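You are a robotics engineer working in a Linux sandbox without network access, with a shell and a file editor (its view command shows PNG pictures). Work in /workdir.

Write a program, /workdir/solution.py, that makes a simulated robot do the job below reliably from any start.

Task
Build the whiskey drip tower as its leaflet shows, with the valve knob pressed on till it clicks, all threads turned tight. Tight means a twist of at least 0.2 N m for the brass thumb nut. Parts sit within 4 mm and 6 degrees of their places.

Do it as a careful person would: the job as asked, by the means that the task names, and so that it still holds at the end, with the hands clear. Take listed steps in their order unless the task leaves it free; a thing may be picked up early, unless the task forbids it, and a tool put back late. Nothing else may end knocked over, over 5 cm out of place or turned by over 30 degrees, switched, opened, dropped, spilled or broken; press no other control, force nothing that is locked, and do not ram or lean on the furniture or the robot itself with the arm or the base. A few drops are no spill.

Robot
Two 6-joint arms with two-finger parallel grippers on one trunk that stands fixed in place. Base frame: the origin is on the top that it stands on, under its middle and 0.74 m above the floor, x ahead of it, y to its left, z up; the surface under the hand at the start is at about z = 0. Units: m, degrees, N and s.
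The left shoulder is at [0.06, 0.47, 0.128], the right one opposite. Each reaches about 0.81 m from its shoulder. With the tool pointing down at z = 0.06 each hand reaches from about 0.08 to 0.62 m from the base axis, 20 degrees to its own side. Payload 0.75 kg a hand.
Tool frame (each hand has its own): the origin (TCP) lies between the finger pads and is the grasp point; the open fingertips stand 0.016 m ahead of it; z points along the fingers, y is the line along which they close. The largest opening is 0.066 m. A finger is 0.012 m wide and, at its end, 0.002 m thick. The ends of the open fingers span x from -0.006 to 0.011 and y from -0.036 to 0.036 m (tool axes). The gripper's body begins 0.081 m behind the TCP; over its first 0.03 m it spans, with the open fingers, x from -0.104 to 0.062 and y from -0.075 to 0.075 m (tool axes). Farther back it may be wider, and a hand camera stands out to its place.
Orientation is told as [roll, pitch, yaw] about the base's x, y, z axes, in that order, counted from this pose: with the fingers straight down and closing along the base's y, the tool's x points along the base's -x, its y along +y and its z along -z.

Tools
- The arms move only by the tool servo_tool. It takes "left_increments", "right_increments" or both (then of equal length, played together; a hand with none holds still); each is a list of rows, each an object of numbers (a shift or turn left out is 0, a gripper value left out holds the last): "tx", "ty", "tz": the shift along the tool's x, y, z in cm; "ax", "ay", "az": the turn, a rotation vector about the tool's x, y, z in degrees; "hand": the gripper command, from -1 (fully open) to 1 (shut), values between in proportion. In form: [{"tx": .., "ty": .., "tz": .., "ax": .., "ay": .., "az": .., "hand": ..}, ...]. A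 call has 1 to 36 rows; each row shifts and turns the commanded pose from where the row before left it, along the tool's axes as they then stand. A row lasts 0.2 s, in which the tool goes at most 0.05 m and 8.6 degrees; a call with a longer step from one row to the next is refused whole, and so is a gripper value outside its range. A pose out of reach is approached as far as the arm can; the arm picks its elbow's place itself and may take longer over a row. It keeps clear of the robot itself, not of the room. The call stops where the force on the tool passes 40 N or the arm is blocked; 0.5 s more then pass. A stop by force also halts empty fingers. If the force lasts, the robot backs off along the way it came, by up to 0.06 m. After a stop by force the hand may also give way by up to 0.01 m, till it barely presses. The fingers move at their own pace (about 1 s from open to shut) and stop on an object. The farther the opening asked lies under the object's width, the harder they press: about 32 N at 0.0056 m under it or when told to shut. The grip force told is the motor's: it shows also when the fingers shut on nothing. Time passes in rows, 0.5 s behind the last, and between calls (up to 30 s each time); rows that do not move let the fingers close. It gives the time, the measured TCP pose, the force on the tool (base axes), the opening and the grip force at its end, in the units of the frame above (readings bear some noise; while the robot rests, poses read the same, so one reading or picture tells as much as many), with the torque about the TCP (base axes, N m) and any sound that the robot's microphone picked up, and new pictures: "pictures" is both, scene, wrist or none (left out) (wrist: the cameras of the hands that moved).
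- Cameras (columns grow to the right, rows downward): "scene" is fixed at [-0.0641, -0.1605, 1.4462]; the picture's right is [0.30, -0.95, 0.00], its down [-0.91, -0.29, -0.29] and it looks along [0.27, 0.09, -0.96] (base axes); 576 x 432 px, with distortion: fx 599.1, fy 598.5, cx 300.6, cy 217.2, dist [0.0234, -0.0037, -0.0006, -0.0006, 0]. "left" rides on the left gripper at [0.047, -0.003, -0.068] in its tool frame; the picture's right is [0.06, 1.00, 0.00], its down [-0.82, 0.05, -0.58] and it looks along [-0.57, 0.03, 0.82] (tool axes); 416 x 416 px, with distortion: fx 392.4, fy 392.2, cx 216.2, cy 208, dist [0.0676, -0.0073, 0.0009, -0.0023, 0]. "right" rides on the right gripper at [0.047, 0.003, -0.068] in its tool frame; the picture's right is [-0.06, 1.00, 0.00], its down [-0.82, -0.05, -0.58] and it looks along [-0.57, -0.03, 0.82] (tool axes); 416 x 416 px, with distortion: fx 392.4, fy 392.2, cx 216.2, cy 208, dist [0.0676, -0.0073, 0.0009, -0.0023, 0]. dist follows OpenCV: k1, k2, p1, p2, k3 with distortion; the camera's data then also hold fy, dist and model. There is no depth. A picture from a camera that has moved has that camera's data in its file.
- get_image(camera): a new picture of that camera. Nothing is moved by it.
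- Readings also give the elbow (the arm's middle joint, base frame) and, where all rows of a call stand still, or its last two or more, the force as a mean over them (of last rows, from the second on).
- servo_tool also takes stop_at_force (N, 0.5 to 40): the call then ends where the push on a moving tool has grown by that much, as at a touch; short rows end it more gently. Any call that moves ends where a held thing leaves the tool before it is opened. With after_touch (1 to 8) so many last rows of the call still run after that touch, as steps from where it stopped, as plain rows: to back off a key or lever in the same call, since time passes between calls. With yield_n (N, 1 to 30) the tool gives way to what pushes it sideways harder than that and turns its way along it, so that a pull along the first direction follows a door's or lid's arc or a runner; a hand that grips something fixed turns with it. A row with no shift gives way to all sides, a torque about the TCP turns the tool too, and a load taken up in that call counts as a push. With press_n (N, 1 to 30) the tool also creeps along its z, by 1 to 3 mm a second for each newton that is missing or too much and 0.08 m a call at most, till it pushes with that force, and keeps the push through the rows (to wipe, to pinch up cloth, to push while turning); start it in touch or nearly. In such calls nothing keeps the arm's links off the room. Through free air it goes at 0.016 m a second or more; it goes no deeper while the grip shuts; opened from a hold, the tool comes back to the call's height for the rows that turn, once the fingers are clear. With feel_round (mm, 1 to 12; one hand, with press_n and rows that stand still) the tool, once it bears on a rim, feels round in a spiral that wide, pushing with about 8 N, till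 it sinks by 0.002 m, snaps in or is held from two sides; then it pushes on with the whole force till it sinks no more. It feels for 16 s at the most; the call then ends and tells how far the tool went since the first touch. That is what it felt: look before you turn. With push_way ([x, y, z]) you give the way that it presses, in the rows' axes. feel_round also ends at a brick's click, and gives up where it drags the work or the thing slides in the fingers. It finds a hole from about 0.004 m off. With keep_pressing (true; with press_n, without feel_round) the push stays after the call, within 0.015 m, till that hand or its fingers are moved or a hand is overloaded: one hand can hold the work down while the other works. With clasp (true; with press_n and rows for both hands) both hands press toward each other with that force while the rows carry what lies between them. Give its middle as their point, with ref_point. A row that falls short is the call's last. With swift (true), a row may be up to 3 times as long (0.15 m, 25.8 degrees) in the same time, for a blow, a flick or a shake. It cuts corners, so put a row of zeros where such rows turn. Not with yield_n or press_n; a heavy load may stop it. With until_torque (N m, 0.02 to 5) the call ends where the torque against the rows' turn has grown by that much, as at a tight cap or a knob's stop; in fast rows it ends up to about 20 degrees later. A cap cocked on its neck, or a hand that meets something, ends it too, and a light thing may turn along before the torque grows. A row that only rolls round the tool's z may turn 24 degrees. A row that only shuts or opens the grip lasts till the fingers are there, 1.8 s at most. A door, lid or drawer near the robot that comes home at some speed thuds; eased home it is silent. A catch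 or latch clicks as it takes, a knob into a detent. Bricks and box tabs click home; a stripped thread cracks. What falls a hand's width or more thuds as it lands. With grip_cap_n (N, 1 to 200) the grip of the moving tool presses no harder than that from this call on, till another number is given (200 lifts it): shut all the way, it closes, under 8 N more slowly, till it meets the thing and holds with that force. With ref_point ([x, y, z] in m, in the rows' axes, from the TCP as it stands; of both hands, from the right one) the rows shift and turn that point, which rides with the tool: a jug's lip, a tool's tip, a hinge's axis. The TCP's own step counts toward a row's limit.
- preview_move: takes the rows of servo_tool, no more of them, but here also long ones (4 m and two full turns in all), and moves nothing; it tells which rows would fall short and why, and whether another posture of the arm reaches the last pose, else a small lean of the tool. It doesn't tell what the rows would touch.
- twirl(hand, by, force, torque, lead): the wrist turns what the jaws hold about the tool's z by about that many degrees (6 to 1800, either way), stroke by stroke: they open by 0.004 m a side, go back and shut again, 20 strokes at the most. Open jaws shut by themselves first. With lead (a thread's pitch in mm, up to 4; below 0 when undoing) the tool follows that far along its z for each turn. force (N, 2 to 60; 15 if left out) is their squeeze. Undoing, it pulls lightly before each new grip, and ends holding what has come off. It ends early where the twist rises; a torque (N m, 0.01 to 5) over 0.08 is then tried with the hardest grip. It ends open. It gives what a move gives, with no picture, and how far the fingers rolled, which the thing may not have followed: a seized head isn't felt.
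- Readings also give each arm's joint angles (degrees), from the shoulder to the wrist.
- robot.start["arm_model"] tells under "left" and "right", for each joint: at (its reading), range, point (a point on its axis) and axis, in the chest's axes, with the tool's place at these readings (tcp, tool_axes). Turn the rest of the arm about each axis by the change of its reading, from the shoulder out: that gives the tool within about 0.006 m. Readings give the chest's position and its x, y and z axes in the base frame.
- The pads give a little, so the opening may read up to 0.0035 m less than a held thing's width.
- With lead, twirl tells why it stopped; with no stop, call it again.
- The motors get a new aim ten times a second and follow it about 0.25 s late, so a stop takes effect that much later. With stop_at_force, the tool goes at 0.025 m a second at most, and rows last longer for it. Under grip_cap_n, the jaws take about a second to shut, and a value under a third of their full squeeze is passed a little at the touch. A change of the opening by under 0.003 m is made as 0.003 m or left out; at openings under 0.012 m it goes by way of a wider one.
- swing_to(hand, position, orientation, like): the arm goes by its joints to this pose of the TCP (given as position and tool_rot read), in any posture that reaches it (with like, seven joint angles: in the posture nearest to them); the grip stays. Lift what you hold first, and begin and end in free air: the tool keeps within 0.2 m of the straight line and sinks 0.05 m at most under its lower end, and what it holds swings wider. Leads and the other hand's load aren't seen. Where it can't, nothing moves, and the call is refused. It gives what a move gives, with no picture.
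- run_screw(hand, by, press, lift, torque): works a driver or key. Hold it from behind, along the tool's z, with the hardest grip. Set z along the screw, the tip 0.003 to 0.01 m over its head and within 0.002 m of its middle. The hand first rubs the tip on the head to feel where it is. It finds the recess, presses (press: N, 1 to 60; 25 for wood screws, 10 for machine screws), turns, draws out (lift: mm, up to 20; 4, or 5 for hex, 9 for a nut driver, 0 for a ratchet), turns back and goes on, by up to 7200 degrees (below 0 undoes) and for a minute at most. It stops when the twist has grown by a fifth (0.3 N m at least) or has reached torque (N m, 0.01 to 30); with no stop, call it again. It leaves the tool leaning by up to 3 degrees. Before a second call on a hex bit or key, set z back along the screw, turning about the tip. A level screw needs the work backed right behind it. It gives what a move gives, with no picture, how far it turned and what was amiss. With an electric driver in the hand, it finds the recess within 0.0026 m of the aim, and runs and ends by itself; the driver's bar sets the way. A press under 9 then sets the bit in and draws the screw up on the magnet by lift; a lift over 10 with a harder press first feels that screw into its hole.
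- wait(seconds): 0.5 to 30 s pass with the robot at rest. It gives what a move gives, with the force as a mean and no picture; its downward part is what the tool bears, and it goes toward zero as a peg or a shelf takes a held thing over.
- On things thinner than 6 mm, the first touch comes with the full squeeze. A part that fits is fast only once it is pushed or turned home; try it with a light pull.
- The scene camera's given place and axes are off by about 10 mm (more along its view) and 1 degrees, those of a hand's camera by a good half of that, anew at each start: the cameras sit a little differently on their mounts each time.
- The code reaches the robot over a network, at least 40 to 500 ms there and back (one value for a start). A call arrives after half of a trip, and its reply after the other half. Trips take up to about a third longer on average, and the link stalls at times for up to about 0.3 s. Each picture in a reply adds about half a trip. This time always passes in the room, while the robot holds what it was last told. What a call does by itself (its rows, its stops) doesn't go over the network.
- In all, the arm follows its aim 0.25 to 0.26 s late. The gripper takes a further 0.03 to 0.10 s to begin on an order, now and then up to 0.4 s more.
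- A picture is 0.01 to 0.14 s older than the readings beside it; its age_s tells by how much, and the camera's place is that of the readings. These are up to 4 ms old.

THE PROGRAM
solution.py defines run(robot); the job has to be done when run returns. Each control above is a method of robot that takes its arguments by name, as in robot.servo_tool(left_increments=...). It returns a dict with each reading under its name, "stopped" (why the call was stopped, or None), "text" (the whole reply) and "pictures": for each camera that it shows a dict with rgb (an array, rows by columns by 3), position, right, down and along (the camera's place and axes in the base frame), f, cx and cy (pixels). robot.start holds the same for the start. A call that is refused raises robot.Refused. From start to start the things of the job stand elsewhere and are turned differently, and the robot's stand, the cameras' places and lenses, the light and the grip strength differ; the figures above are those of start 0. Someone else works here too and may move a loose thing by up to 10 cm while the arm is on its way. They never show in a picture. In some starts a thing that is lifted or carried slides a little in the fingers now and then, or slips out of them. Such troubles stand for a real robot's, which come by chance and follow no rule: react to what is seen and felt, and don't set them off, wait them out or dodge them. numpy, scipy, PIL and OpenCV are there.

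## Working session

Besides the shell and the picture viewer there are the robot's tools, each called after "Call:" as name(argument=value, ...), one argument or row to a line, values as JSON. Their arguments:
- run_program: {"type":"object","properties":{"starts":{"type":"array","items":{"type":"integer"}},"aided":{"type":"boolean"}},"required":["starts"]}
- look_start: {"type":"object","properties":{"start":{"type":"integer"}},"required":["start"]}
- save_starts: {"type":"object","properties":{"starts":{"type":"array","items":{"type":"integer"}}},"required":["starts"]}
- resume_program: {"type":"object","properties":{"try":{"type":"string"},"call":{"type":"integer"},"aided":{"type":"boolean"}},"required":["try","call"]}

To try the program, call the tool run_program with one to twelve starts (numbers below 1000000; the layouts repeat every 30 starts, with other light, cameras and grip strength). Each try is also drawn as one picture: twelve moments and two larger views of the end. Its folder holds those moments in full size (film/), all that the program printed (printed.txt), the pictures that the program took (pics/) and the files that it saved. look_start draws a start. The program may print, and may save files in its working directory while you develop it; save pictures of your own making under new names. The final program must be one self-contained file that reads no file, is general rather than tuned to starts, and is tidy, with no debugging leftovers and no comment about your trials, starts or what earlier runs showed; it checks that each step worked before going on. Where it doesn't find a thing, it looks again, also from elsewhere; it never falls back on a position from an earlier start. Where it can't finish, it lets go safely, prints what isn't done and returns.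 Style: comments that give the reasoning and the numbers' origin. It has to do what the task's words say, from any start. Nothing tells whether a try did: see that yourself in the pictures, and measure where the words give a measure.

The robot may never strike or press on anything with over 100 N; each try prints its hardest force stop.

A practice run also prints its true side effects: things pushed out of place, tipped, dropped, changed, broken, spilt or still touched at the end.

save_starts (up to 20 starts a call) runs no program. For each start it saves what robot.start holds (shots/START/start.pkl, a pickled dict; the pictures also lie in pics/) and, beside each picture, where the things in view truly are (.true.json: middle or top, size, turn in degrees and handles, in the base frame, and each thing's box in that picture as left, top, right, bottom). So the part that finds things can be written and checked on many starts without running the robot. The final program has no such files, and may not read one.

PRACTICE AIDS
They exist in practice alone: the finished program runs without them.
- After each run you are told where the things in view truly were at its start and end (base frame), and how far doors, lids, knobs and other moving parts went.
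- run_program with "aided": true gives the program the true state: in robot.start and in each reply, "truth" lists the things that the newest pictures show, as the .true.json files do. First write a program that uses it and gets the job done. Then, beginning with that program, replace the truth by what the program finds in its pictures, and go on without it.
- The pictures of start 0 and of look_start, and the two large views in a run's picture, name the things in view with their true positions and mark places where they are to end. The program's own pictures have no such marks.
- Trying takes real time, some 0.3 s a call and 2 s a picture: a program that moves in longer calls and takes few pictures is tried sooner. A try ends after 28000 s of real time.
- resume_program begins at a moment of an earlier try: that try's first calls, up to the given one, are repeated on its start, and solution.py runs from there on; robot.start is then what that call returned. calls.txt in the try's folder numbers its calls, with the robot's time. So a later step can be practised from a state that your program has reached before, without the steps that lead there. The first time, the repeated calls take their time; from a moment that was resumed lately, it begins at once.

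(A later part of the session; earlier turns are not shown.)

```bash
cd /workdir; cat src/o_turn.py src/p_job.py; cat e14.py; cat e15.py; cat e9.py; cat lg.sh dbg.sh at.sh
```

```text
# ---------------------------------------------------------------- turning the nuts

# The hands cannot point straight down over the nuts, so they lean and swing about the rod instead of rolling.
TURNING = grasps(across(25.6, 12, 11), steepest=57, plays=(11,))
THREAD_START = 7 * MM       # how far over the deck a nut rests before its thread has taken
# The task asks for 0.2 N m; the stop is set higher, since friction blurs the reading by about 0.1 N m.
TIGHT = 0.3


class Turner(Fitter):
    def plan_strokes(self, nut):
        """The arm, the grasp, the first turn and the angle of the longest free stroke about a nut."""
        best = (-np.inf, None)
        turns = np.arange(len(SPINS))
        deck_top = self.fitted(DECK).pose[2, 3] + DECK.height
        for arm in self.arms:
            tools = tools_at(frame((*nut.pose[:2, 3], deck_top)), NUT, TURNING)
            cost = course_cost(self.room, arm, [tools, raised(tools, THREAD_START + 0.006)],
                               np.array([grasp.opening for grasp in TURNING]), [nut])
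            joints = arm.joints_for(tools)
            cost[~(abs(joints - np.roll(joints, 1, 1)).max(-1) < 22 * DEG)] = np.inf
            run_in = course_cost(self.room, arm, [tools @ frame((0, 0, -RUN_IN))], np.full(len(TURNING), OPEN), [nut])
            for count in range(4, 18):
                runs = (turns[:, None] - np.arange(count)) % len(turns)
                worth = math.log(count) - 0.35 * np.maximum(cost[:, runs].max(-1), run_in)
                grasp, first = np.unravel_index(worth.argmax(), worth.shape)
                if worth.max() > best[0]:
                    best = (worth.max(), (arm, TURNING[grasp], SPINS[first], (count - 1) * yaw_of(SPINS[1])))
        if best[1] is None:
            raise NoWay("no hand can turn the nut")
        return best[1]

    def see_nut(self, arm, nut):
        """Takes a nut's place from a picture; gives how high it stands over the deck."""
        deck, hiding = self.fitted(DECK), self.hiding(nut)
        guess = Guess(NUT, nut.pose, 1.5 * MM, DEG, hiding=hiding)
        under = Guess(DECK, deck.pose, 1.5 * MM, 0.2 * DEG, hiding=NUT.solids(nut.pose), focus=(nut.middle, 0.06))
        fit([guess, under], [arm.look()])
        gap = carry(inverse(under.pose), guess.pose[:3, 3])[2] - DECK.height
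        say('   nut', (guess.pose[:3, 3] - nut.pose[:3, 3]) / MM, 'z %.1f gap %.1f' % (guess.pose[2, 3] / MM, gap / MM), '%.2f %.2f' % (guess.score, under.score)) #D
        shot('nut', fit.views, [guess, under]) #D
        if not seen_well(guess, 0.55):
            raise Trouble("the nut does not show on its rod")
        nut.pose = frame(guess.pose[:3, 3])
        return gap

    def run_nut(self, nut):
        """Turns a nut clockwise until the torque stops the hand; gives by how much, and its gap to the deck."""
        arm, grasp, first, span = self.plan_strokes(nut)
        say('   strokes', arm.name, grasp.lean, 'span %.0f' % (span / DEG)) #D

        def stroke(angle, rows):
            # Eased in and out, so that the hand does not jerk the tower.
            share = np.r_[0, np.cumsum([0.4, 0.8] + [1] * (rows - 4) + [0.8, 0.4])]
            return nut.pose @ first @ turn_pose(-angle * share / share[-1]) @ grasp.tool

        rows = math.ceil(span / (7 * DEG) + 1.6)
        arm.grip(grasp.opening)
        self.room.travel(arm, arm.joints_for(stroke(span, rows)[0] @ frame((0, 0, -RUN_IN))))
        self.see_nut(arm, nut)
        start = stroke(span, rows)[0]
        arm.arrive(start @ frame((0, 0, -0.028)), start[:3, 2])
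        arm.go_on(start)
        # Two strokes with open fingers show how the arm strays at either end.
        near = far = arm.better_trim()
        for _ in range(2):
            arm.go_through(stroke(span, rows), far)
            say('      dry', (arm.goal[:3, 3] - arm.tool[:3, 3]) / MM) #D
            far = arm.better_trim()
            arm.go_through(stroke(span, rows)[::-1], near)
            say('      dry', (arm.goal[:3, 3] - arm.tool[:3, 3]) / MM) #D
            near = arm.better_trim()
        turned = 0.0
        while turned < 9 * 2 * math.pi:
            gap = self.see_nut(arm, nut)
            # A stop takes a quarter of a second, so the last turn or so is made slowly.
            angle = span if gap > 1.3 * MM else min(span, 75 * DEG)
            poses = stroke(angle, rows if gap > 1.3 * MM else 36)
            miss = poses[0, :3, 3] - arm.tool[:3, 3]
            if length(miss) > 3 * MM:
                before = arm.trim
                arm.arrive(poses[0], poses[0, :3, 2], 1.2 * MM)
                near, far = arm.trim, far + arm.trim - before
            arm.grip(0)
            if not -4.5 * MM < arm.width - grasp.width < 2 * MM:
                arm.grip(grasp.opening)
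                raise Trouble("the fingers did not close on the nut")
            began, there = arm.tool, near + (far - near) * angle / span
            m0 = arm.link.reading[arm.name + '_moment']; f0 = arm.force #D
            try:
                arm.go_through(poses, there, until_torque=TIGHT)
            except Stopped:
                turned += abs(yaw_of(arm.tool @ inverse(began)))
                say('      stop after %.1f' % (yaw_of(arm.tool @ inverse(began)) / DEG), m0, arm.link.reading[arm.name + '_moment'], f0, arm.force) #D
                arm.grip(grasp.opening)
                say('      opened %.1f' % (yaw_of(arm.tool @ inverse(began)) / DEG), arm.link.reading[arm.name + '_moment'], (arm.tool[:3, 3] - began[:3, 3]) / MM) #D
                self.withdraw(arm)
                return turned, gap
            say('      stroke', miss / MM, (arm.goal[:3, 3] - arm.tool[:3, 3]) / MM, 'w %.1f' % (arm.width / MM), m0, arm.link.reading[arm.name + '_moment'], f0, arm.force) #D
            turned += angle
            arm.grip(grasp.opening)
            far = far + arm.better_trim() - there
            arm.go_through(stroke(angle, rows)[::-1], near)
            near = arm.better_trim()
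        raise Trouble("the nut does not come tight")

    def tighten(self, nut):
        """A nut is tight when it is down on the deck, and a fresh grip meets the full torque almost at once."""
        for _ in range(6):
            self.clear_away()
            turned, gap = self.run_nut(nut)
            say('   turned %.0f gap %.1f' % (turned / DEG, gap / MM)) #D
            if turned < 25 * DEG and gap < 1.5 * MM:
                return
        raise Trouble("the nut does not come tight")


# ---------------------------------------------------------------- the job

# The leaflet's order. Heights follow from the parts' forms, counted from the table.
STEPS = ([Step(FLASK, FOOT, (0, 0), 18, 24)] + [Step(SHORT, FOOT, rod, 18, 250) for rod in ROD_PLACES]
         + [Step(DECK, FOOT, (0, 0), 106, 250), Step(JAR, DECK, (0, 0), 92, 114), Step(FILTER, JAR, (0, 0), 118, 162),
            Step(BASKET, FILTER, (0, 0), 122, 196), Step(SPREADER, FILTER, (0, 0), 178, 196)]
         + [Step(LONG, FOOT, rod, 114, 250) for rod in ROD_PLACES] + [Step(DECK, FOOT, (0, 0), 222, 250)]
         + [Step(NUT, FOOT, rod, 237, 250) for rod in ROD_PLACES]
         + [Step(TANK, DECK, (0, 0), 208, 230), Step(VALVE, TANK, (0, 0), 225, 234, 290),
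            Step(LID, VALVE, (0, 0), 283, 316), Step(KNOB, VALVE, (0, 0), 306, 316)])


class Builder(Turner):
    def __init__(self, robot):
        super().__init__(robot)
        self.secured = set()    # the steps whose nut is tight, or whose knob has clicked

    def is_done(self, step):
        return (step in self.placed and self.placed[step].fitted
                and (step in self.secured or step.shape not in (NUT, KNOB)))

    def over_tower(self, pose):
        return length((pose[:3, 3] - self.foot.pose[:3, 3])[:2]) < 0.085

    def empty_hands(self, step):
        """After a trouble: puts down what is still held, and takes both hands away."""
        self.link.call("wait", seconds=1)
        for arm in sorted(self.arms, key=lambda arm: arm.load is not None):
            arm.stay()
            if arm.holding:
                if self.over_tower(arm.tool @ arm.hold) and self.height_over(arm, self.seat_of(step)) < step.clear + 0.01:
                    self.lift_off(arm, step)
                self.put_down(arm, min(self.free_places(arm.load), key=lambda place: self.best_tool(arm, place)[1]))
            elif arm.load:
                part, pose = arm.load, arm.tool @ arm.hold
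                part.pose = self.seat_of(step) if self.over_tower(pose) else frame(pose[:3, 3] * (1, 1, 0))
                part.astray, arm.load = True, None
                arm.grip(min(OPEN, arm.grasp.width + 0.008))
            elif arm.width < OPEN - 2 * MM and self.link.reading[arm.name + "_grip_force"] > 5:
                arm.grip(min(OPEN, arm.width + 0.01))
            if arm.tool[2, 3] < 0.15 or self.room.gaps(arm, arm.joints) < 0.015:
                self.withdraw(arm)
            self.park(arm)

    def recover(self, part, step):
        """Finds a part that has gone astray: on its seat, caught on the way there, or lying about."""
        found, keep_out = [], []
        if part.shape is step.shape and self.over_tower(part.pose):
            arm, seat = self.nearer_arm(part.middle), self.seat_of(step)
            keep_out = [drum(seat, part.shape.radius + 0.01, 0, step.clear + part.shape.height)]
            self.room.unseen = keep_out
            try:
                self.find_tower(arm)
                if self.inspect(step, part, arm):
                    return
                seat = self.seat_of(step)
                views = self.watch(arm, carry(seat, (step.clear + part.shape.height) / 2 * UP), [part], (0.3, 0.36))
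                self.park(arm)
            finally:
                self.room.unseen = []
            heights = np.arange(0, step.clear + 0.004, 0.004)
            found = find_parts([part.shape], views, seat[:3, 3] + heights[:, None] * UP,
                               [each for each in self.room.known() if each.shape is part.shape])
        found = found or self.search(part.shape, part.middle, keep_out)
        self.room.parts.remove(part)
        self.take_in(found)

    def attempt(self, step):
        for part in [part for part in self.room.parts if part.astray]:
            self.recover(part, step)
        for _ in range(3):
            if step in self.placed and self.placed[step].fitted:
                break
            if all(part.fitted for part in self.room.parts if part.shape is step.shape):
                self.take_in(self.search(step.shape))
            self.clear_away()
            plan = self.choose(step)
            say('  plan', plan.arm.name, 'lean', plan.grasp.lean, 'w', plan.grasp.width / MM, 'cost %.1f' % plan.cost, 'fall', plan.place.fall, 'from', plan.part.pose[:3, 3] / MM, '' if plan.place.final else ('RELAY', plan.place.pose[:3, 3] / MM)) #D
            self.pick(plan)
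            if plan.place.final:
                self.install(plan.arm, step, plan.place)
            else:
                self.put_down(plan.arm, plan.place)
        if step not in self.placed or not self.placed[step].fitted:
            raise Trouble("the %s cannot be taken as it has to be" % step.shape.name)
        if step.shape is NUT:
            self.tighten(self.placed[step])
        self.secured.add(step)

    def press_home(self, arm, seat, clicks):
        """Pushes the started knob down harder and harder, until it clicks; a push fit takes up to 25 N."""
        for force in range(4, 34, 4):
            if self.link.clicks > clicks:
                break
            arm.bear_down(force, carry(arm.tool @ arm.hold, KNOB.middle))
            say('      bear', force, ((arm.tool @ arm.hold)[:3, 3] - seat[:3, 3]) / MM, 'tilt %.1f' % (tilt_of(arm.tool @ arm.hold) / DEG), 'F', arm.force, self.link.reading[arm.name + '_moment']) #D
        arm.bear_down(0, seat[:3, 3])
        say('      eased', ((arm.tool @ arm.hold)[:3, 3] - seat[:3, 3]) / MM, 'F', arm.force) #D

    def install(self, arm, step, place):
        clicks = self.link.clicks
        for last in (False, True):
            seat = self.thread(arm, step, place)
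            if step.shape is KNOB:
                self.press_home(arm, seat, clicks)
                break
            # A part that jams a second time is let go, since it may well drop into place by itself.
            if self.lower(arm, seat, place.fall) or last:
                break
            self.lift_off(arm, step)
        part = self.release(arm)
        part.pose = seat
        self.withdraw(arm)
        part.astray = True
        if not self.inspect(step, part, arm, seat):
            raise Trouble("the %s is not on its seat" % part.shape.name)

    def build(self):
        """Works at the first step that is not done, until all are or one has failed too often."""
        failures, troubled = dict.fromkeys(STEPS, 0), None
        for step in iter(lambda: next((step for step in STEPS if not self.is_done(step)), None), None):
            say('STEP', STEPS.index(step), step.shape.name, 't=%.0f' % self.link.reading['t']) #D
            if STEPS.index(step) >= LAST: return #D
            try:
                if troubled:
                    self.empty_hands(troubled)
                    troubled = None
                self.attempt(step)
                keep(self, 'done%d' % STEPS.index(step)) #D
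            except Trouble as trouble:
                say('  TROUBLE', trouble) #D
                keep(self, 'trouble') #D
                troubled = troubled or step
                failures[step] += 1
                if failures[step] == TRIES:
                    raise
def jac(a,q):
    T=a.chain(q)[2];D=a.chain(q+1e-5*np.eye(6))[2]
    return np.c_[D[:,:3,3]-T[:3,3],rotation_vector(D[:,:3,:3]@T[:3,:3].T)]/1e-5
def tau(a): return -jac(a,a.joints)@np.r_[a.force,a.link.reading[a.name+'_moment']]
def probe(b,a):
    b.park(a);q=a.joints;K=[]
    for k in range(6):
        s=np.array([1,1,1,1,1,1])*(-1)**k;d=deadband(q)
        a.follow(a.paced([q-s*3*DEG]));a.follow(np.linspace(q-s*3*DEG,q,10)[1:]);b.link.call('wait',seconds=2)
        t0,l0=tau(a),a.aim-a.joints
        a.play(np.linspace(a.aim,a.aim-s*d*1.7,4)[1:]);b.link.call('wait',seconds=2)
        t1,l1=tau(a),a.aim-a.joints;K.append((t1-t0)/(l1-l0));say('probe',t0,l0/DEG,t1,l1/DEG,K[-1])
    return np.median(K,0)
def run1(robot):
    b,x=restore(robot);say(list(robot.start)[12:])
    b.clear_away()
    b.build()
    b.clear_away()
    # torque against angle on the last nut
    nut=b.placed[STEPS[15]];arm,grasp,first,span=b.plan_strokes(nut)
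    T=lambda a: nut.pose@first@turn_pose(-a)@grasp.tool
    arm.grip(grasp.opening);b.room.travel(arm,arm.joints_for(T(0)@frame((0,0,-RUN_IN))));b.see_nut(arm,nut)
    arm.arrive(T(0)@frame((0,0,-.028)),T(0)[:3,2]);arm.go_on(T(0));arm.grip(0);t0=arm.tool
    for a in np.arange(0,min(span,40*DEG),2*DEG):
        arm.go_through(T(np.array([a,a+DEG,a+2*DEG])),arm.trim)
        say('cmd %.0f got %.1f'%(a/DEG+2,-yaw_of(arm.tool@inverse(t0))/DEG),b.link.reading[arm.name+'_moment'],arm.force,(arm.tool[:3,3]-arm.goal[:3,3])/MM)
    arm.grip(grasp.opening);b.withdraw(arm);b.find_tower(arm);b.clear_away()
TRIES=3
def setup(robot):
    b,x=restore(robot,'../032_start6/ck_done12_1511.1.pkl')
    st=STEPS[13];nut=min((p for p in b.room.parts if p.shape is NUT),key=lambda p:length(p.pose[:3,3]-(.25,.344,0)))
    nut.pose=raised(b.seat_of(st),-7*MM);nut.fitted=True;b.placed[st]=nut
    for a in b.arms: a.stay();a.opening=a.width
    return b,nut
def run1(robot):
    b,nut=setup(robot);say(robot.start['text'] if 'text' in robot.start else list(robot.start))
    arm,grasp,first,span=b.plan_strokes(nut)
    T=lambda a: nut.pose@first@turn_pose(-a)@grasp.tool
    b.link.call('wait',seconds=.5)
    for rep in range(3):
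        b.see_nut(arm,nut)
        arm.arrive(T(0)@frame((0,0,-.014)),T(0)[:3,2]);arm.go_on(T(0));arm.grip(0);t0=arm.tool
        for a in np.arange(0,(90,45,45)[rep]*DEG,3*DEG):
            arm.go_through(T(np.array([a,a+1.5*DEG,a+3*DEG])),arm.trim)
            e=(carry(arm.tool,(0,0,.011))-carry(arm.goal,(0,0,.011)))/MM
            say('cmd %.0f got %.1f'%(a/DEG+3,-yaw_of(arm.tool@inverse(t0))/DEG),b.link.reading[arm.name+'_moment'],arm.force,e,'w %.1f'%(arm.width/MM),(arm.aim-arm.joints)/DEG)
            if length(e)>5: break
        arm.grip(grasp.opening);b.see_nut(arm,nut)
        arm.go_through(T(np.linspace(a,0,16)),arm.trim)
    b.withdraw(arm);b.find_tower(arm)
def run1(robot):
    r=restore(robot) if robot.start['t'] else None
    if r: b,x=r;k0=x['k']+1
    else:
        b=Builder(robot);b.survey();vsave();VIEWS.clear();k0=0;keep(b,'done',k=-1)
    for k in range(k0,LAST):
        b.carry_out(STEPS[k]);keep(b,'done%d'%k,k=k)
LAST=13
#!/bin/bash
# lg.sh runprefix [level]: 1 = steps and troubles, 2 = + measurements, 3 = all
for d in /workdir/runs/$1*; do echo "#### $(basename $d)"
case ${2:-1} in
1) grep -E '^(STEP|  TROUBLE|Traceback|  File|[A-Za-z<].*(Error|Trouble|NoWay)|END|calibrate|foot|  plan.*(RELAY|fall 0\.))|!! ' $d/log.txt | grep -v 'since the first touch' | awk '/^STEP/{s=$2" "$3" "$4" "$NF; next} {if(s){printf "[%s]\n",s; s=""} print} END{if(s)printf "last [%s]\n",s}' | cut -c1-210;;
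2) grep -vE '^      (arrive|go_on|travel)|^   found' $d/log.txt | tr '\n' '~' | sed 's/~      \[\([0-9]*\)\]/ #\1/g' | tr '~' '\n' | sed 's/  */ /g' | cut -c1-200;;
3) cat $d/log.txt | tr '\n' '~' | sed 's/~      \[\([0-9]*\)\]/ #\1/g' | tr '~' '\n' | sed 's/  */ /g' | cut -c1-200;;
esac; done
#!/bin/bash
# dbg.sh run cols scale n...
cd /workdir; r=$(ls -d runs/$1* | tail -1); c=$2; s=$3; shift 3; f=""
for n in "$@"; do f="$f $(ls $r/dbg/$(printf %03d $n)_*.jpg)"; done
python3 show.py v/a.png $c $s $f
#!/bin/bash
# at.sh run tag -> call number
cd /workdir; r=$(ls -d runs/$1* | tail -1); for f in $r/ck_$2*; do t=${f##*_}; t=${t%.pkl}; echo $(basename $r) $(basename $f) $(grep " $t s " $r/calls.txt | head -1); done
```

```bash
cd /workdir; cat src/k_survey.py src/f_room.py
```

```text
# ---------------------------------------------------------------- getting to know the bench

ROD_TIP = 0.25
TALLEST_LOOSE = 0.125       # a long spacer on its tray, and a little more


class Bench:
    """The arms, what they know of the bench, and how they look at it."""

    def __init__(self, robot):
        self.link = Link(robot)
        self.arms = [Arm(self.link, name) for name in ("left", "right")]
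        self.room = Room(self.arms)
        self.foot = None
        self.marks = []     # the slab's speckles in some views: places in the foot's axes, and descriptors

    def other(self, arm):
        return self.arms[arm is self.arms[0]]

    def nearer_arm(self, point):
        return self.arms[int(point[1] < 0)]

    def park(self, arm):
        """High over the arm's own end of the table, out of the other one's way."""
        home = arm.joints_for(frame((0.33, -0.41 * arm.side, 0.33), leaning(math.pi, -10 * DEG)))
        if abs(arm.joints - home).max() > 4 * DEG:
            self.room.travel(arm, home)

    def rise(self, arm):
        """The hands start lower than the rods' tips, so they go straight up, leaning as far as the reach asks."""
        start = arm.tool
        outward = unit((start[:3, 3] - arm.shoulder) * (1, 1, 0))
        for lean in range(0, 60, 8):
            goal = frame((*start[:2, 3], 0.32), nudge(np.r_[0, 0, 0, np.cross(outward, UP) * lean * DEG])[:3, :3]
                         @ start[:3, :3])
            path = arm.straight(goal)
            if arm.in_range(path, 8 * DEG).all() and arm.in_range(path[-1]):
                arm.follow(arm.paced(path, 0.02))
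                return
        raise Trouble("the %s hand cannot rise" % arm.name)

    def look_at(self, arm, target, ranges, elevations, prefer=None, **options):
        """A picture of `target` from the handiest free posture; `prefer` adds a cost to (postures, ways of looking)."""
        postures, sights = self.room.viewpoints(arm, np.asarray(target, float), ranges, elevations, **options)
        cost = 0.25 * abs(postures - arm.joints).max(1) + 0.1 * abs(postures[:, 3])
        if prefer:
            cost += prefer(postures, sights)
        for best in np.argsort(cost)[:4]:
            try:
                self.room.travel(arm, postures[best])
            except NoWay:
                continue
            return arm.look()
        return None

    def watch(self, arm, point, without, ranges=(0.16, 0.2, 0.25), elevations=(8, 20, 35, 50)):
        """Two close pictures of a point, from ways as nearly level and as nearly square to each other as can be."""
        without = without + [part for part in self.room.parts if part.shape.glassy]
        if arm.opening < OPEN - 2 * MM:
            arm.grip(OPEN)
        postures, sights = self.room.viewpoints(arm, point, ranges, elevations, 0.026, without)
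        eyes = (arm.tool_at(postures) @ arm.mount)[:, :3, 3]
        level = unit(sights * (1, 1, 0))
        cost = 1.5 * sights[:, 2] ** 2 + 5 * length(eyes - point) + 0.1 * abs(postures[:, 3])
        alike = 3 * (level @ level.T) ** 2 + 0.15 * abs(postures[:, None] - postures).max(-1, initial=0)
        ahead = (cost + alike).min(1, initial=np.inf)
        views = []
        for _ in range(min(6, len(postures))):
            best = np.argmin(cost + ahead + 0.15 * abs(postures - arm.joints).max(1))
            cost[best] = np.inf
            try:
                self.room.travel(arm, postures[best], (0.022,))
            except NoWay:
                continue
            views.append(arm.look())
            ahead = alike[best]
            if len(views) == 2:
                break
        return views

    def overview(self, arm, spots):
        """Pictures from about 0.38 m up, as nearly straight down on each spot as the arm can get."""
        views = [self.look_at(arm, (x, y, 0.1), (0.28, 0.33), (85, 72, 60, 48), without=self.room.parts,
                              prefer=lambda _, sights: 1.5 * sights[:, 2]) for x, y in spots]
        return [view for view in views if view]

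    def find_slab(self):
        """The slab's middle, to a few centimetres, since the cameras are not calibrated yet."""
        centre, half, pitch = np.array([0.38, 0.0]), 0.45, 1.5 * MM
        hits = looks = 0
        for y in (0.04, 0.26):
            for arm in self.arms:
                for view in self.overview(arm, [(x, -y * arm.side) for x in (0.44, 0.26)]):
                    granite, seen = granite_in(view, centre, half, pitch)
                    hits, looks = hits + granite.astype(np.float32), looks + seen.astype(np.float32)
                self.park(arm)
            share = cv2.blur(hits / np.maximum(looks, 1), (100, 100))
            if share.max() > 0.5:
                rows, columns = np.nonzero(share > 0.9 * share.max())
                return np.r_[centre - half + pitch * np.array([columns.mean(), rows.mean()]), SLAB_TOP]
        raise Trouble("the foot is nowhere to be seen")

    def slab_views(self, arm, slab, count=7):
        """Views with the joints as unlike as can be, and the slab off the middle, which tells range from scale."""
        postures = np.vstack([self.room.viewpoints(arm, slab + 0.06 * turn(2, angle)[:, 0], (0.32, 0.42), (50, 68))[0]
                              for angle in np.arange(4) * math.pi / 2])
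        chosen = [postures[np.argmin(length(postures - arm.joints))]]
        while len(chosen) < count:
            apart = length((postures[:, None] - np.array(chosen)) * (2, 2, 2, 1, 1, 0.7)).min(1)
            chosen.append(postures[np.argmax(apart)])
        views = []
        for joints in sorted(chosen, key=lambda joints: joints[5]):
            try:
                self.room.travel(arm, joints)
            except NoWay:
                continue
            views.append(arm.look())
        return views

    def sweep(self, arm, shift=0.0):
        """Pictures of the arm's whole half of the table."""
        return self.overview(arm, [(x + shift, (shift - y) * arm.side) for row, y in enumerate((0.46, 0.33, 0.2, 0.06))
                                   for x in (0.14, 0.3, 0.45, 0.59)[::1 if row % 2 else -1]])

    def survey(self):
        """Calibrates both arms and finds the foot, the furniture and the parts."""
        here, room = np.eye(4), self.room
        for arm in self.arms:
            self.rise(arm)
        room.unseen = [block(here, (0.1, -0.3, 0), (0.8, 0.3, ROD_TIP + 0.01))]
        for arm in self.arms:
            self.park(arm)
        slab = self.find_slab()
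        room.unseen = [block(here, (0.0, -0.38, 0), (0.8, 0.38, TALLEST_LOOSE)),
                       block(here, (0.15, -0.6, 0), (0.8, 0.6, TALLEST_LOOSE)),
                       block(here, (0.55, -0.32, 0), (0.8, 0.28, ROD_TIP + 0.02)), drum(frame(slab), 0.12, 0, ROD_TIP)]
        views = []
        for arm in self.arms:
            views += self.sweep(arm) + self.slab_views(arm, slab)
            self.park(arm)
        for more in (10, 13, 0):
            near = [view for view in views if view.clear_at(view.project(slab))]
            used, left_over = calibrate(near, slab)
            say('calibrate', len(near), len(used), left_over / MM) #D
            if left_over < 0.25 * MM and all(sum(view.arm is arm for view in used) >= 5 for arm in self.arms):
                break
            if not more:
                raise Trouble("the cameras could not be calibrated")
            for arm in self.arms:
                views += self.slab_views(arm, slab, more)
                self.park(arm)
        for view in views:
            if view not in used:
                view.place()
        for view in views: vdump(view) #D
        self.foot = find_foot(near, slab)
        self.foot.fitted = True
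        room.parts.append(self.foot)
        self.learn_slab(near)
        leaflet = find_leaflet(views)
        room.fixed[1:2] = leaflet[::-1]
        self.take_in(find_parts(KIT, views, resting_places(room), room.known()))
        room.parts += find_trays(views, room.parts)
        room.unseen = []
        say('foot', self.foot.pose[:3, 3] / MM, yaw_of(self.foot.pose) / DEG, 'trays', [(p.pose[:2, 3] / MM, round(yaw_of(p.pose) / DEG)) for p in room.parts if p.shape is TRAY], 'parts', len(room.parts)) #D

    def learn_slab(self, views):
        middle = carry(self.foot.pose, (0, 0, SLAB_TOP))
        for view in views_of(views, middle, 4):
            bearings, descriptors = speckles(view, middle)
            self.marks.append((on_slab(inverse(self.foot.pose) @ view.pose, bearings), descriptors))

    def find_tower(self, arm):
        """Finds the foot again by its speckles, with all that stands on it, in case it has been pushed."""
        middle, pairs = carry(self.foot.pose, (0, 0, SLAB_TOP)), [np.zeros((0, 4))]
        for ranges in ((0.28, 0.34), (0.42,)):
            for view in self.watch(arm, middle + 0.02 * UP, self.room.parts, ranges, (35, 50)):
                bearings, descriptors = speckles(view, middle, 0.22)
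                for places, known in self.marks:
                    found = pair_up(known, descriptors)
                    pairs.append(np.c_[places[found[:, 0]], on_slab(view.pose, bearings[found[:, 1]])])
            before, now = np.hsplit(np.vstack(pairs), 2)
            matrix, agree = cv2.estimateAffinePartial2D(before / MM, now / MM) if len(now) > 60 else (None, None)
            if matrix is not None and agree.sum() > 60:
                rotation, agree = turn(2, yaw_of(matrix)), agree.ravel() > 0
                foot = frame((*(now - before @ rotation[:2, :2].T)[agree].mean(0), self.foot.pose[2, 3]), rotation)
                moved = foot @ inverse(self.foot.pose)
                say('   tower', (foot[:3, 3] - self.foot.pose[:3, 3]) / MM, 'yaw %.2f' % (yaw_of(moved) / DEG), agree.sum()) #D
                for part in self.room.parts:
                    if part.fitted:
                        part.pose = moved @ part.pose
                return
        raise Trouble("the foot does not show")

    def take_in(self, parts):
        for part in parts:
            if part.shape is HELD_VALVE:
                self.room.parts += [Part(HOLDER, part.pose), Part(VALVE, part.pose @ frame((0, 0, 3 * MM)))]
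            else:
                self.room.parts.append(part)

    def search(self, shape, around=None, keep_out=()):
        """Looks for a part that was moved, dropped or overlooked: first around a point, then all over the table."""
        room, shapes, views = self.room, [shape], []
        if shape is VALVE and all(part.shape is not HOLDER for part in room.parts):
            shapes = [HELD_VALVE]
        free = [arm for arm in self.arms if not arm.load]
        try:
            if around is not None:
                room.unseen = [*keep_out, drum(frame(around * (1, 1, 0)), 0.14, 0, shape.height + DECK_REST)]
                for arm in sorted(free, key=lambda arm: length(arm.shoulder - around)):
                    views += self.overview(arm, [around[:2] + 0.07 * turn(2, angle)[:2, 0]
                                                 for angle in np.arange(5) * 72 * DEG])
                    self.park(arm)
                    places = resting_places(room, around[:2] - 0.15, around[:2] + 0.16)
                    if found := find_parts(shapes, views, places, room.known()):
                        return found
            room.unseen = [*keep_out, block(np.eye(4), (0.15, -0.6, 0), (0.8, 0.6, TALLEST_LOOSE))]
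            for shift in (-0.03, 0.035):
                for arm in free:
                    views += self.sweep(arm, shift)
                    self.park(arm)
                if found := find_parts(shapes, views, resting_places(room), room.known()):
                    return found
        finally:
            room.unseen = []
            for view in views: vdump(view, 'search %s %.0f' % (shape.name, self.link.reading['t'])) #D
        raise Trouble("the %s is nowhere to be seen" % shape.name)


# ---------------------------------------------------------------- keeping clear

def drum(pose, radius, bottom, top):
    """An obstacle: a cylinder along the z of `pose`."""
    return pose @ frame((0, 0, (bottom + top) / 2)), (radius, 0.0, (top - bottom) / 2)


def block(pose, low, high):
    """An obstacle: a box between two corners given in the axes of `pose`."""
    low, high = np.array(low, float), np.array(high, float)
    return pose @ frame((low + high) / 2), tuple((high - low) / 2)


def distances(points, solids):
    """How far each point is outside the nearest of the solids."""
    points = points.astype(np.float32)
    nearest = np.full(points.shape[:-1], 1.0, np.float32)
    flat = points.reshape(-1, 3)
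    low, high = flat.min(0) - 0.08, flat.max(0) + 0.08
    for pose, half in solids:
        extent = abs(pose[:3, :3]) @ (half[0], half[1] or half[0], half[2])
        if (pose[:3, 3] + extent < low).any() or (pose[:3, 3] - extent > high).any():
            continue
        x, y, z = abs(pose[:3, :3].T.astype(np.float32) @ (flat - pose[:3, 3].astype(np.float32)).T)
        over = [x - half[0], y - half[1]] if half[1] else [np.sqrt(x * x + y * y) - half[0]]
        over.append(z - half[2])
        outside = np.sqrt(sum(np.maximum(side, 0) ** 2 for side in over))
        np.minimum(nearest, (outside + np.minimum(np.maximum.reduce(over), 0)).reshape(nearest.shape), out=nearest)
    return nearest


# Balls (x, y, z, radius in mm, tool axes) that cover the gripper, as measured in pictures of it.
# A finger's y counts from its pad.
FINGER_BALLS = np.array([(side * x, y, z, radius) for side in (-1, 1) for x, y, z, radius in (
    (3.5, 1.5, 15, 2), (5, 3, 9, 3), (7.5, 4.5, 1, 4.5), (8.5, 7, -9, 7), (9, 11, -21, 9),
    (12, 15, -35, 12), (13, 16, -49, 12), (7, 15, -64, 12))]) * MM
BODY_BALLS = np.array(
    [(x, y, -84, 13) for x in (-7, 7) for y in (-64, -46, -28, -10, 10, 28, 46, 64)]        # the rail
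    + [(-27, 0, -90, 18), (25, 0, -86, 15), (50, 0, -76, 12), (50, 0, -88, 13)]             # plate, camera
    + [(x, y, z, 17) for x in (-101, -78) for y in (-11, 11) for z in (-106, -124)]         # the block opposite
    + [(-52, 0, -112, 20), (-15, 0, -115, 31), (0, 0, -150, 36), (0, 0, -195, 42)]) * MM    # motor and wrist
ARM_RADIUS = 0.04


def hand_balls(opening):
    one = FINGER_BALLS + (0, opening / 2, 0, 0)
    return np.vstack([one, one * (1, -1, 1, 1), BODY_BALLS])


def arm_balls(arm, joints, opening, load_balls=None):
    """Centres (poses x balls x 3) and radii of the balls that cover an arm and what it holds."""
    elbow, wrist, _ = arm.chain(joints + arm.offset)
    balls = hand_balls(opening) if load_balls is None else np.vstack([hand_balls(opening), load_balls])
    links = [elbow + share * (wrist - elbow) for share in np.linspace(0, 0.85, 6)]
    # The upper arm runs straight out and only then bends toward the elbow.
    upper = (turn(2, arm.side * joints[:, 0]) @ turn(1, joints[:, 1]))[..., 2]
    links += [arm.shoulder + reach * upper for reach in (0.16, 0.23, 0.3)]
    centres = np.concatenate([carry(arm.tool_at(joints), balls[:, :3]), np.stack(links, 1)], 1)
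    return centres, np.r_[balls[:, 3], [ARM_RADIUS] * 5, 0.035, 0.045, 0.05, 0.055]


def arm_solids(arm, joints):
    """An arm as an obstacle to the other one, and to its sight."""
    elbow, wrist, _ = arm.chain(joints + arm.offset)
    tool, pad = arm.tool_at(joints), arm.opening / 2
    fingers = [block(tool @ turn_pose(side), (-x, pad + inner, back), (x, pad + outer, front))
               for side in (0, math.pi) for x, inner, outer, back, front in
               np.array([(9, 0, 6, 4, 17), (14, 0, 14, -18, 4), (24, 3, 27, -72, -18)]) * MM]
    return fingers + [block(tool, (-0.03, -0.077, -0.097), (0.03, 0.077, -0.07)),
                      block(tool, (0, -0.012, -0.1), (0.064, 0.012, -0.066)),
                      block(tool, (-0.118, -0.028, -0.14), (0, 0.028, -0.09)), drum(tool, 0.045, -0.24, -0.09),
                      drum(frame(elbow, upright_to(wrist - elbow)), ARM_RADIUS, -0.04, FOREARM)]


class Room:
    """All that an arm must not touch, and ways around it."""

    def __init__(self, arms):
        self.arms = arms
        self.parts = []
        here = np.eye(4)
        # The table, the walls that close in on it, the camera mast and the arms' own bases.
        self.fixed = [block(here, (-1, -1, -1), (2, 1, 0)), block(here, (0.69, -1, -1), (2, 1, 2)),
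                      block(here, (-1, 0.62, -1), (2, 2, 2)), block(here, (-1, -2, -1), (2, -0.58, 2)),
                      drum(here, 0.055, 0, 0.03), drum(here, 0.035, 0, 2)]
        self.fixed += [drum(frame(arm.shoulder * (1, 1, 0)), radius, 0, top)
                       for arm in arms for radius, top in ((0.108, 0.02), (0.075, 0.16))]
        self.pegs = []      # what the decks lay on
        self.unseen = []    # stand-ins for things that have not been looked at yet
        self.bumps = []     # (arm, posture) where something unknown was met

    def known(self):
        """The parts, but for the trays, that stand where they are thought to."""
        return [part for part in self.parts
                if not part.astray and part.shape is not TRAY and all(part is not arm.load for arm in self.arms)]

    def solids(self, arm, without=()):
        solids = self.fixed + self.pegs
        for part in self.parts:
            if part not in without and all(part is not each.load for each in self.arms):
                solids = solids + part.shape.solids(part.pose)
        for other in self.arms:
            if other is not arm:
                solids = solids + arm_solids(other, other.joints)
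                if other.load and other.load not in without:
                    solids = solids + other.load.shape.solids(other.tool @ other.hold)
        return solids

    def ball_gaps(self, arm, joints, opening=None, load_balls=None, without=()):
        """How far each ball of an arm is from anything, for a stack of postures; -1 where a joint is out of range."""
        joints = np.asarray(joints, float)
        flat = joints.reshape(-1, 6)
        opening = arm.opening if opening is None else opening
        gaps = np.full((len(flat), len(arm_balls(arm, np.zeros((1, 6)), opening, load_balls)[1])), -1.0)
        usable = np.flatnonzero(arm.in_range(flat, 4 * DEG))
        solids = self.solids(arm, without) + self.unseen
        for first in range(0, len(usable), 400):
            some = usable[first:first + 400]
            centres, radii = arm_balls(arm, flat[some], opening, load_balls)
            gaps[some] = distances(centres, solids) - radii
        return gaps.reshape(joints.shape[:-1] + gaps.shape[-1:])

    def gaps(self, arm, joints, **options):
        return self.ball_gaps(arm, joints, **options).min(-1)

    def crowding(self, arm, joints, opening, without=()):
        """A cost for working in each of a stack of postures: near 0 in the open, infinite where it cannot be done."""
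        gaps = self.ball_gaps(arm, joints, opening, without=without)
        # The fingertips are placed to a millimetre or so; the rest of the hand and the arm are known less well.
        needed = np.full(gaps.shape[-1], 12 * MM)
        balls = hand_balls(opening)
        needed[:len(balls)] = 1 * MM + 0.025 * length(balls[:, ::2][:, :2] - (0, 0.016))
        ease = np.maximum(gaps / needed, 0)
        spare = np.minimum(joints - JOINT_LOW, JOINT_HIGH - joints)
        cost = np.exp(0.7 * (1 - ease)).max(-1) + 0.1 * np.exp(0.7 * (1 - ease)).sum(-1)
        cost = cost + np.exp(-np.maximum(spare, 0) / (7 * DEG)).sum(-1) + 12 * np.maximum(1 - ease.min(-1), 0)
        # A load that sits 2 degrees askew in the hand moves the wrist by about 8 mm, so that much reach is kept in hand.
        cost = cost + 2.5 * np.exp((length(arm.chain(joints)[1] - arm.shoulder) - FULL_REACH) / (8 * MM))
        return np.where((ease.min(-1) >= 0.5) & arm.in_range(joints), cost, np.inf)

    def route(self, arm, start, goal, margin):
        """Corners of a free way in joint space: the shortest through a handful of lifted postures."""
        load_balls = arm.load.shape.balls(arm.hold) if arm.load else None
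        ends = arm.tool_at(np.array([start, goal]))
        end_gaps = np.maximum(self.gaps(arm, [start, goal], load_balls=load_balls), -0.012)

        def free(joints):
            # Next to its ends a way may pass as near to things as the ends themselves do.
            away = length(arm.tool_at(joints)[:, None, :3, 3] - ends[:, :3, 3])
            needed = np.minimum(margin, (end_gaps - 1 * MM + 0.15 * away).min(1))
            for bumped, posture in self.bumps:
                needed[(bumped is arm) & (abs(joints - posture)[:, :5].max(1) < 4 * DEG)] = np.inf
            return self.gaps(arm, joints, load_balls=load_balls) >= needed

        lifted = [raised(end @ frame((0, 0, -back)), up) for end in ends
                  for back in (0, 0.05, 0.11) for up in (0, 0.03, 0.06, 0.11, 0.18, 0.26) if back or up]
        lifted += [frame(up * UP - back * unit(end[:3, 2] * (1, 1, 0))) @ end for end in ends
                   for back in (0.05, 0.11) for up in (0.01, 0.03, 0.06, 0.11)]
        nodes = arm.joints_for(np.array(lifted))
        chance = np.random.default_rng(0)
        blocked, passed = set(), set()
        nodes = np.vstack([start, goal, nodes[arm.in_range(nodes) & free(np.nan_to_num(nodes))]])
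        for _ in range(4):
            tips = arm.tool_at(nodes)[:, :3, 3]
            # Going along low down counts for more, since things there may have been moved unseen.
            low = np.clip(1.2 - np.minimum(tips[:, None, 2], tips[:, 2]) / 0.15, 0, 1)
            cost = (length(tips[:, None] - tips) + 3 * low * length(tips[:, None, :2] - tips[:, :2])
                    + 0.15 * abs(nodes[:, None] - nodes).max(-1) + 0.03)
            for _ in range(120):
                for i, j in blocked:
                    cost[i, j] = cost[j, i] = 0
                _, before = csgraph.dijkstra(cost, indices=0, return_predecessors=True)
                if before[1] < 0:
                    break
                way = [1]
                while way[0]:
                    way.insert(0, before[way[0]])
                for i, j in zip(way, way[1:]):
                    if (i, j) not in passed:
                        count = 3 + int(max(length(tips[i] - tips[j]) / max(0.7 * margin, 0.006),
                                            abs(nodes[i] - nodes[j]).max() / (2.5 * DEG)))
                        if not free(np.linspace(nodes[i], nodes[j], count)[1:-1]).all():
                            blocked.add((i, j))
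                            break
                        passed.add((i, j))
                else:
                    return nodes[way[1:]]
            extra = start + chance.random((60, 1)) * (goal - start) + chance.normal(size=(60, 6)) * 0.45
            extra = extra[arm.in_range(extra)]
            nodes = np.vstack([nodes, extra[free(extra)][:14]])
        return None

    def travel(self, arm, goal, margins=(0.022, 0.011, 0.005)):
        """Takes an arm through free air to a posture; a narrow way is taken slowly, with a stop at each corner."""
        for margin in margins:
            corners = self.route(arm, arm.joints, goal, margin)
            if corners is not None:
                break
        else:
            raise NoWay("no free way for the %s arm" % arm.name)
        say('      travel', arm.name, len(corners), margin) if margin < 0.02 else 0 #D
        for leg in corners[:, None] if arm.load or margin < 0.02 else [corners]:
            path = np.vstack([arm.joints, arm.paced(leg, min(1.4 * margin + 0.005, 0.03))])
            try:
                arm.follow(path[1:])
            except Stopped as stop:
                if arm.load:
                    raise
                reached = length(path - arm.joints).argmin()
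                self.bumps.append((arm, path[min(reached + 1, len(path) - 1)]))
                arm.follow(arm.paced(path[reached::-1][:4], 0.015))
                raise NoWay(str(stop))

    def viewpoints(self, arm, target, ranges, elevations, margin=0.018, without=(), width=0.015):
        """Free postures whose camera has `target` in its middle and in plain sight; and their ways of looking."""
        heading, elevation, roll, distance = (grid.ravel() for grid in np.meshgrid(
            np.arange(0, 360, 20) * DEG, np.array(elevations) * DEG, np.arange(0, 360, 45) * DEG, ranges))
        axes = turn(2, heading) @ turn(1, math.pi / 2 + elevation) @ turn(2, roll)
        eyes = target - axes[..., 2] * distance[:, None]
        joints = arm.joints_for(frame(eyes, axes) @ inverse(arm.mount))
        good = np.flatnonzero(arm.in_range(joints) & (abs(joints[:, 3]) < 100 * DEG))
        if len(good):
            share = np.linspace(0.1, 0.85, 14)[:, None, None]
            sight = distances(eyes[good] + share * (target - eyes[good]), self.solids(arm, without))
            good = good[(sight > width * share[..., 0]).all(0)]
        if len(good):
            good = good[self.gaps(arm, joints[good]) > margin]
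        return joints[good], axes[good, :, 2]
```

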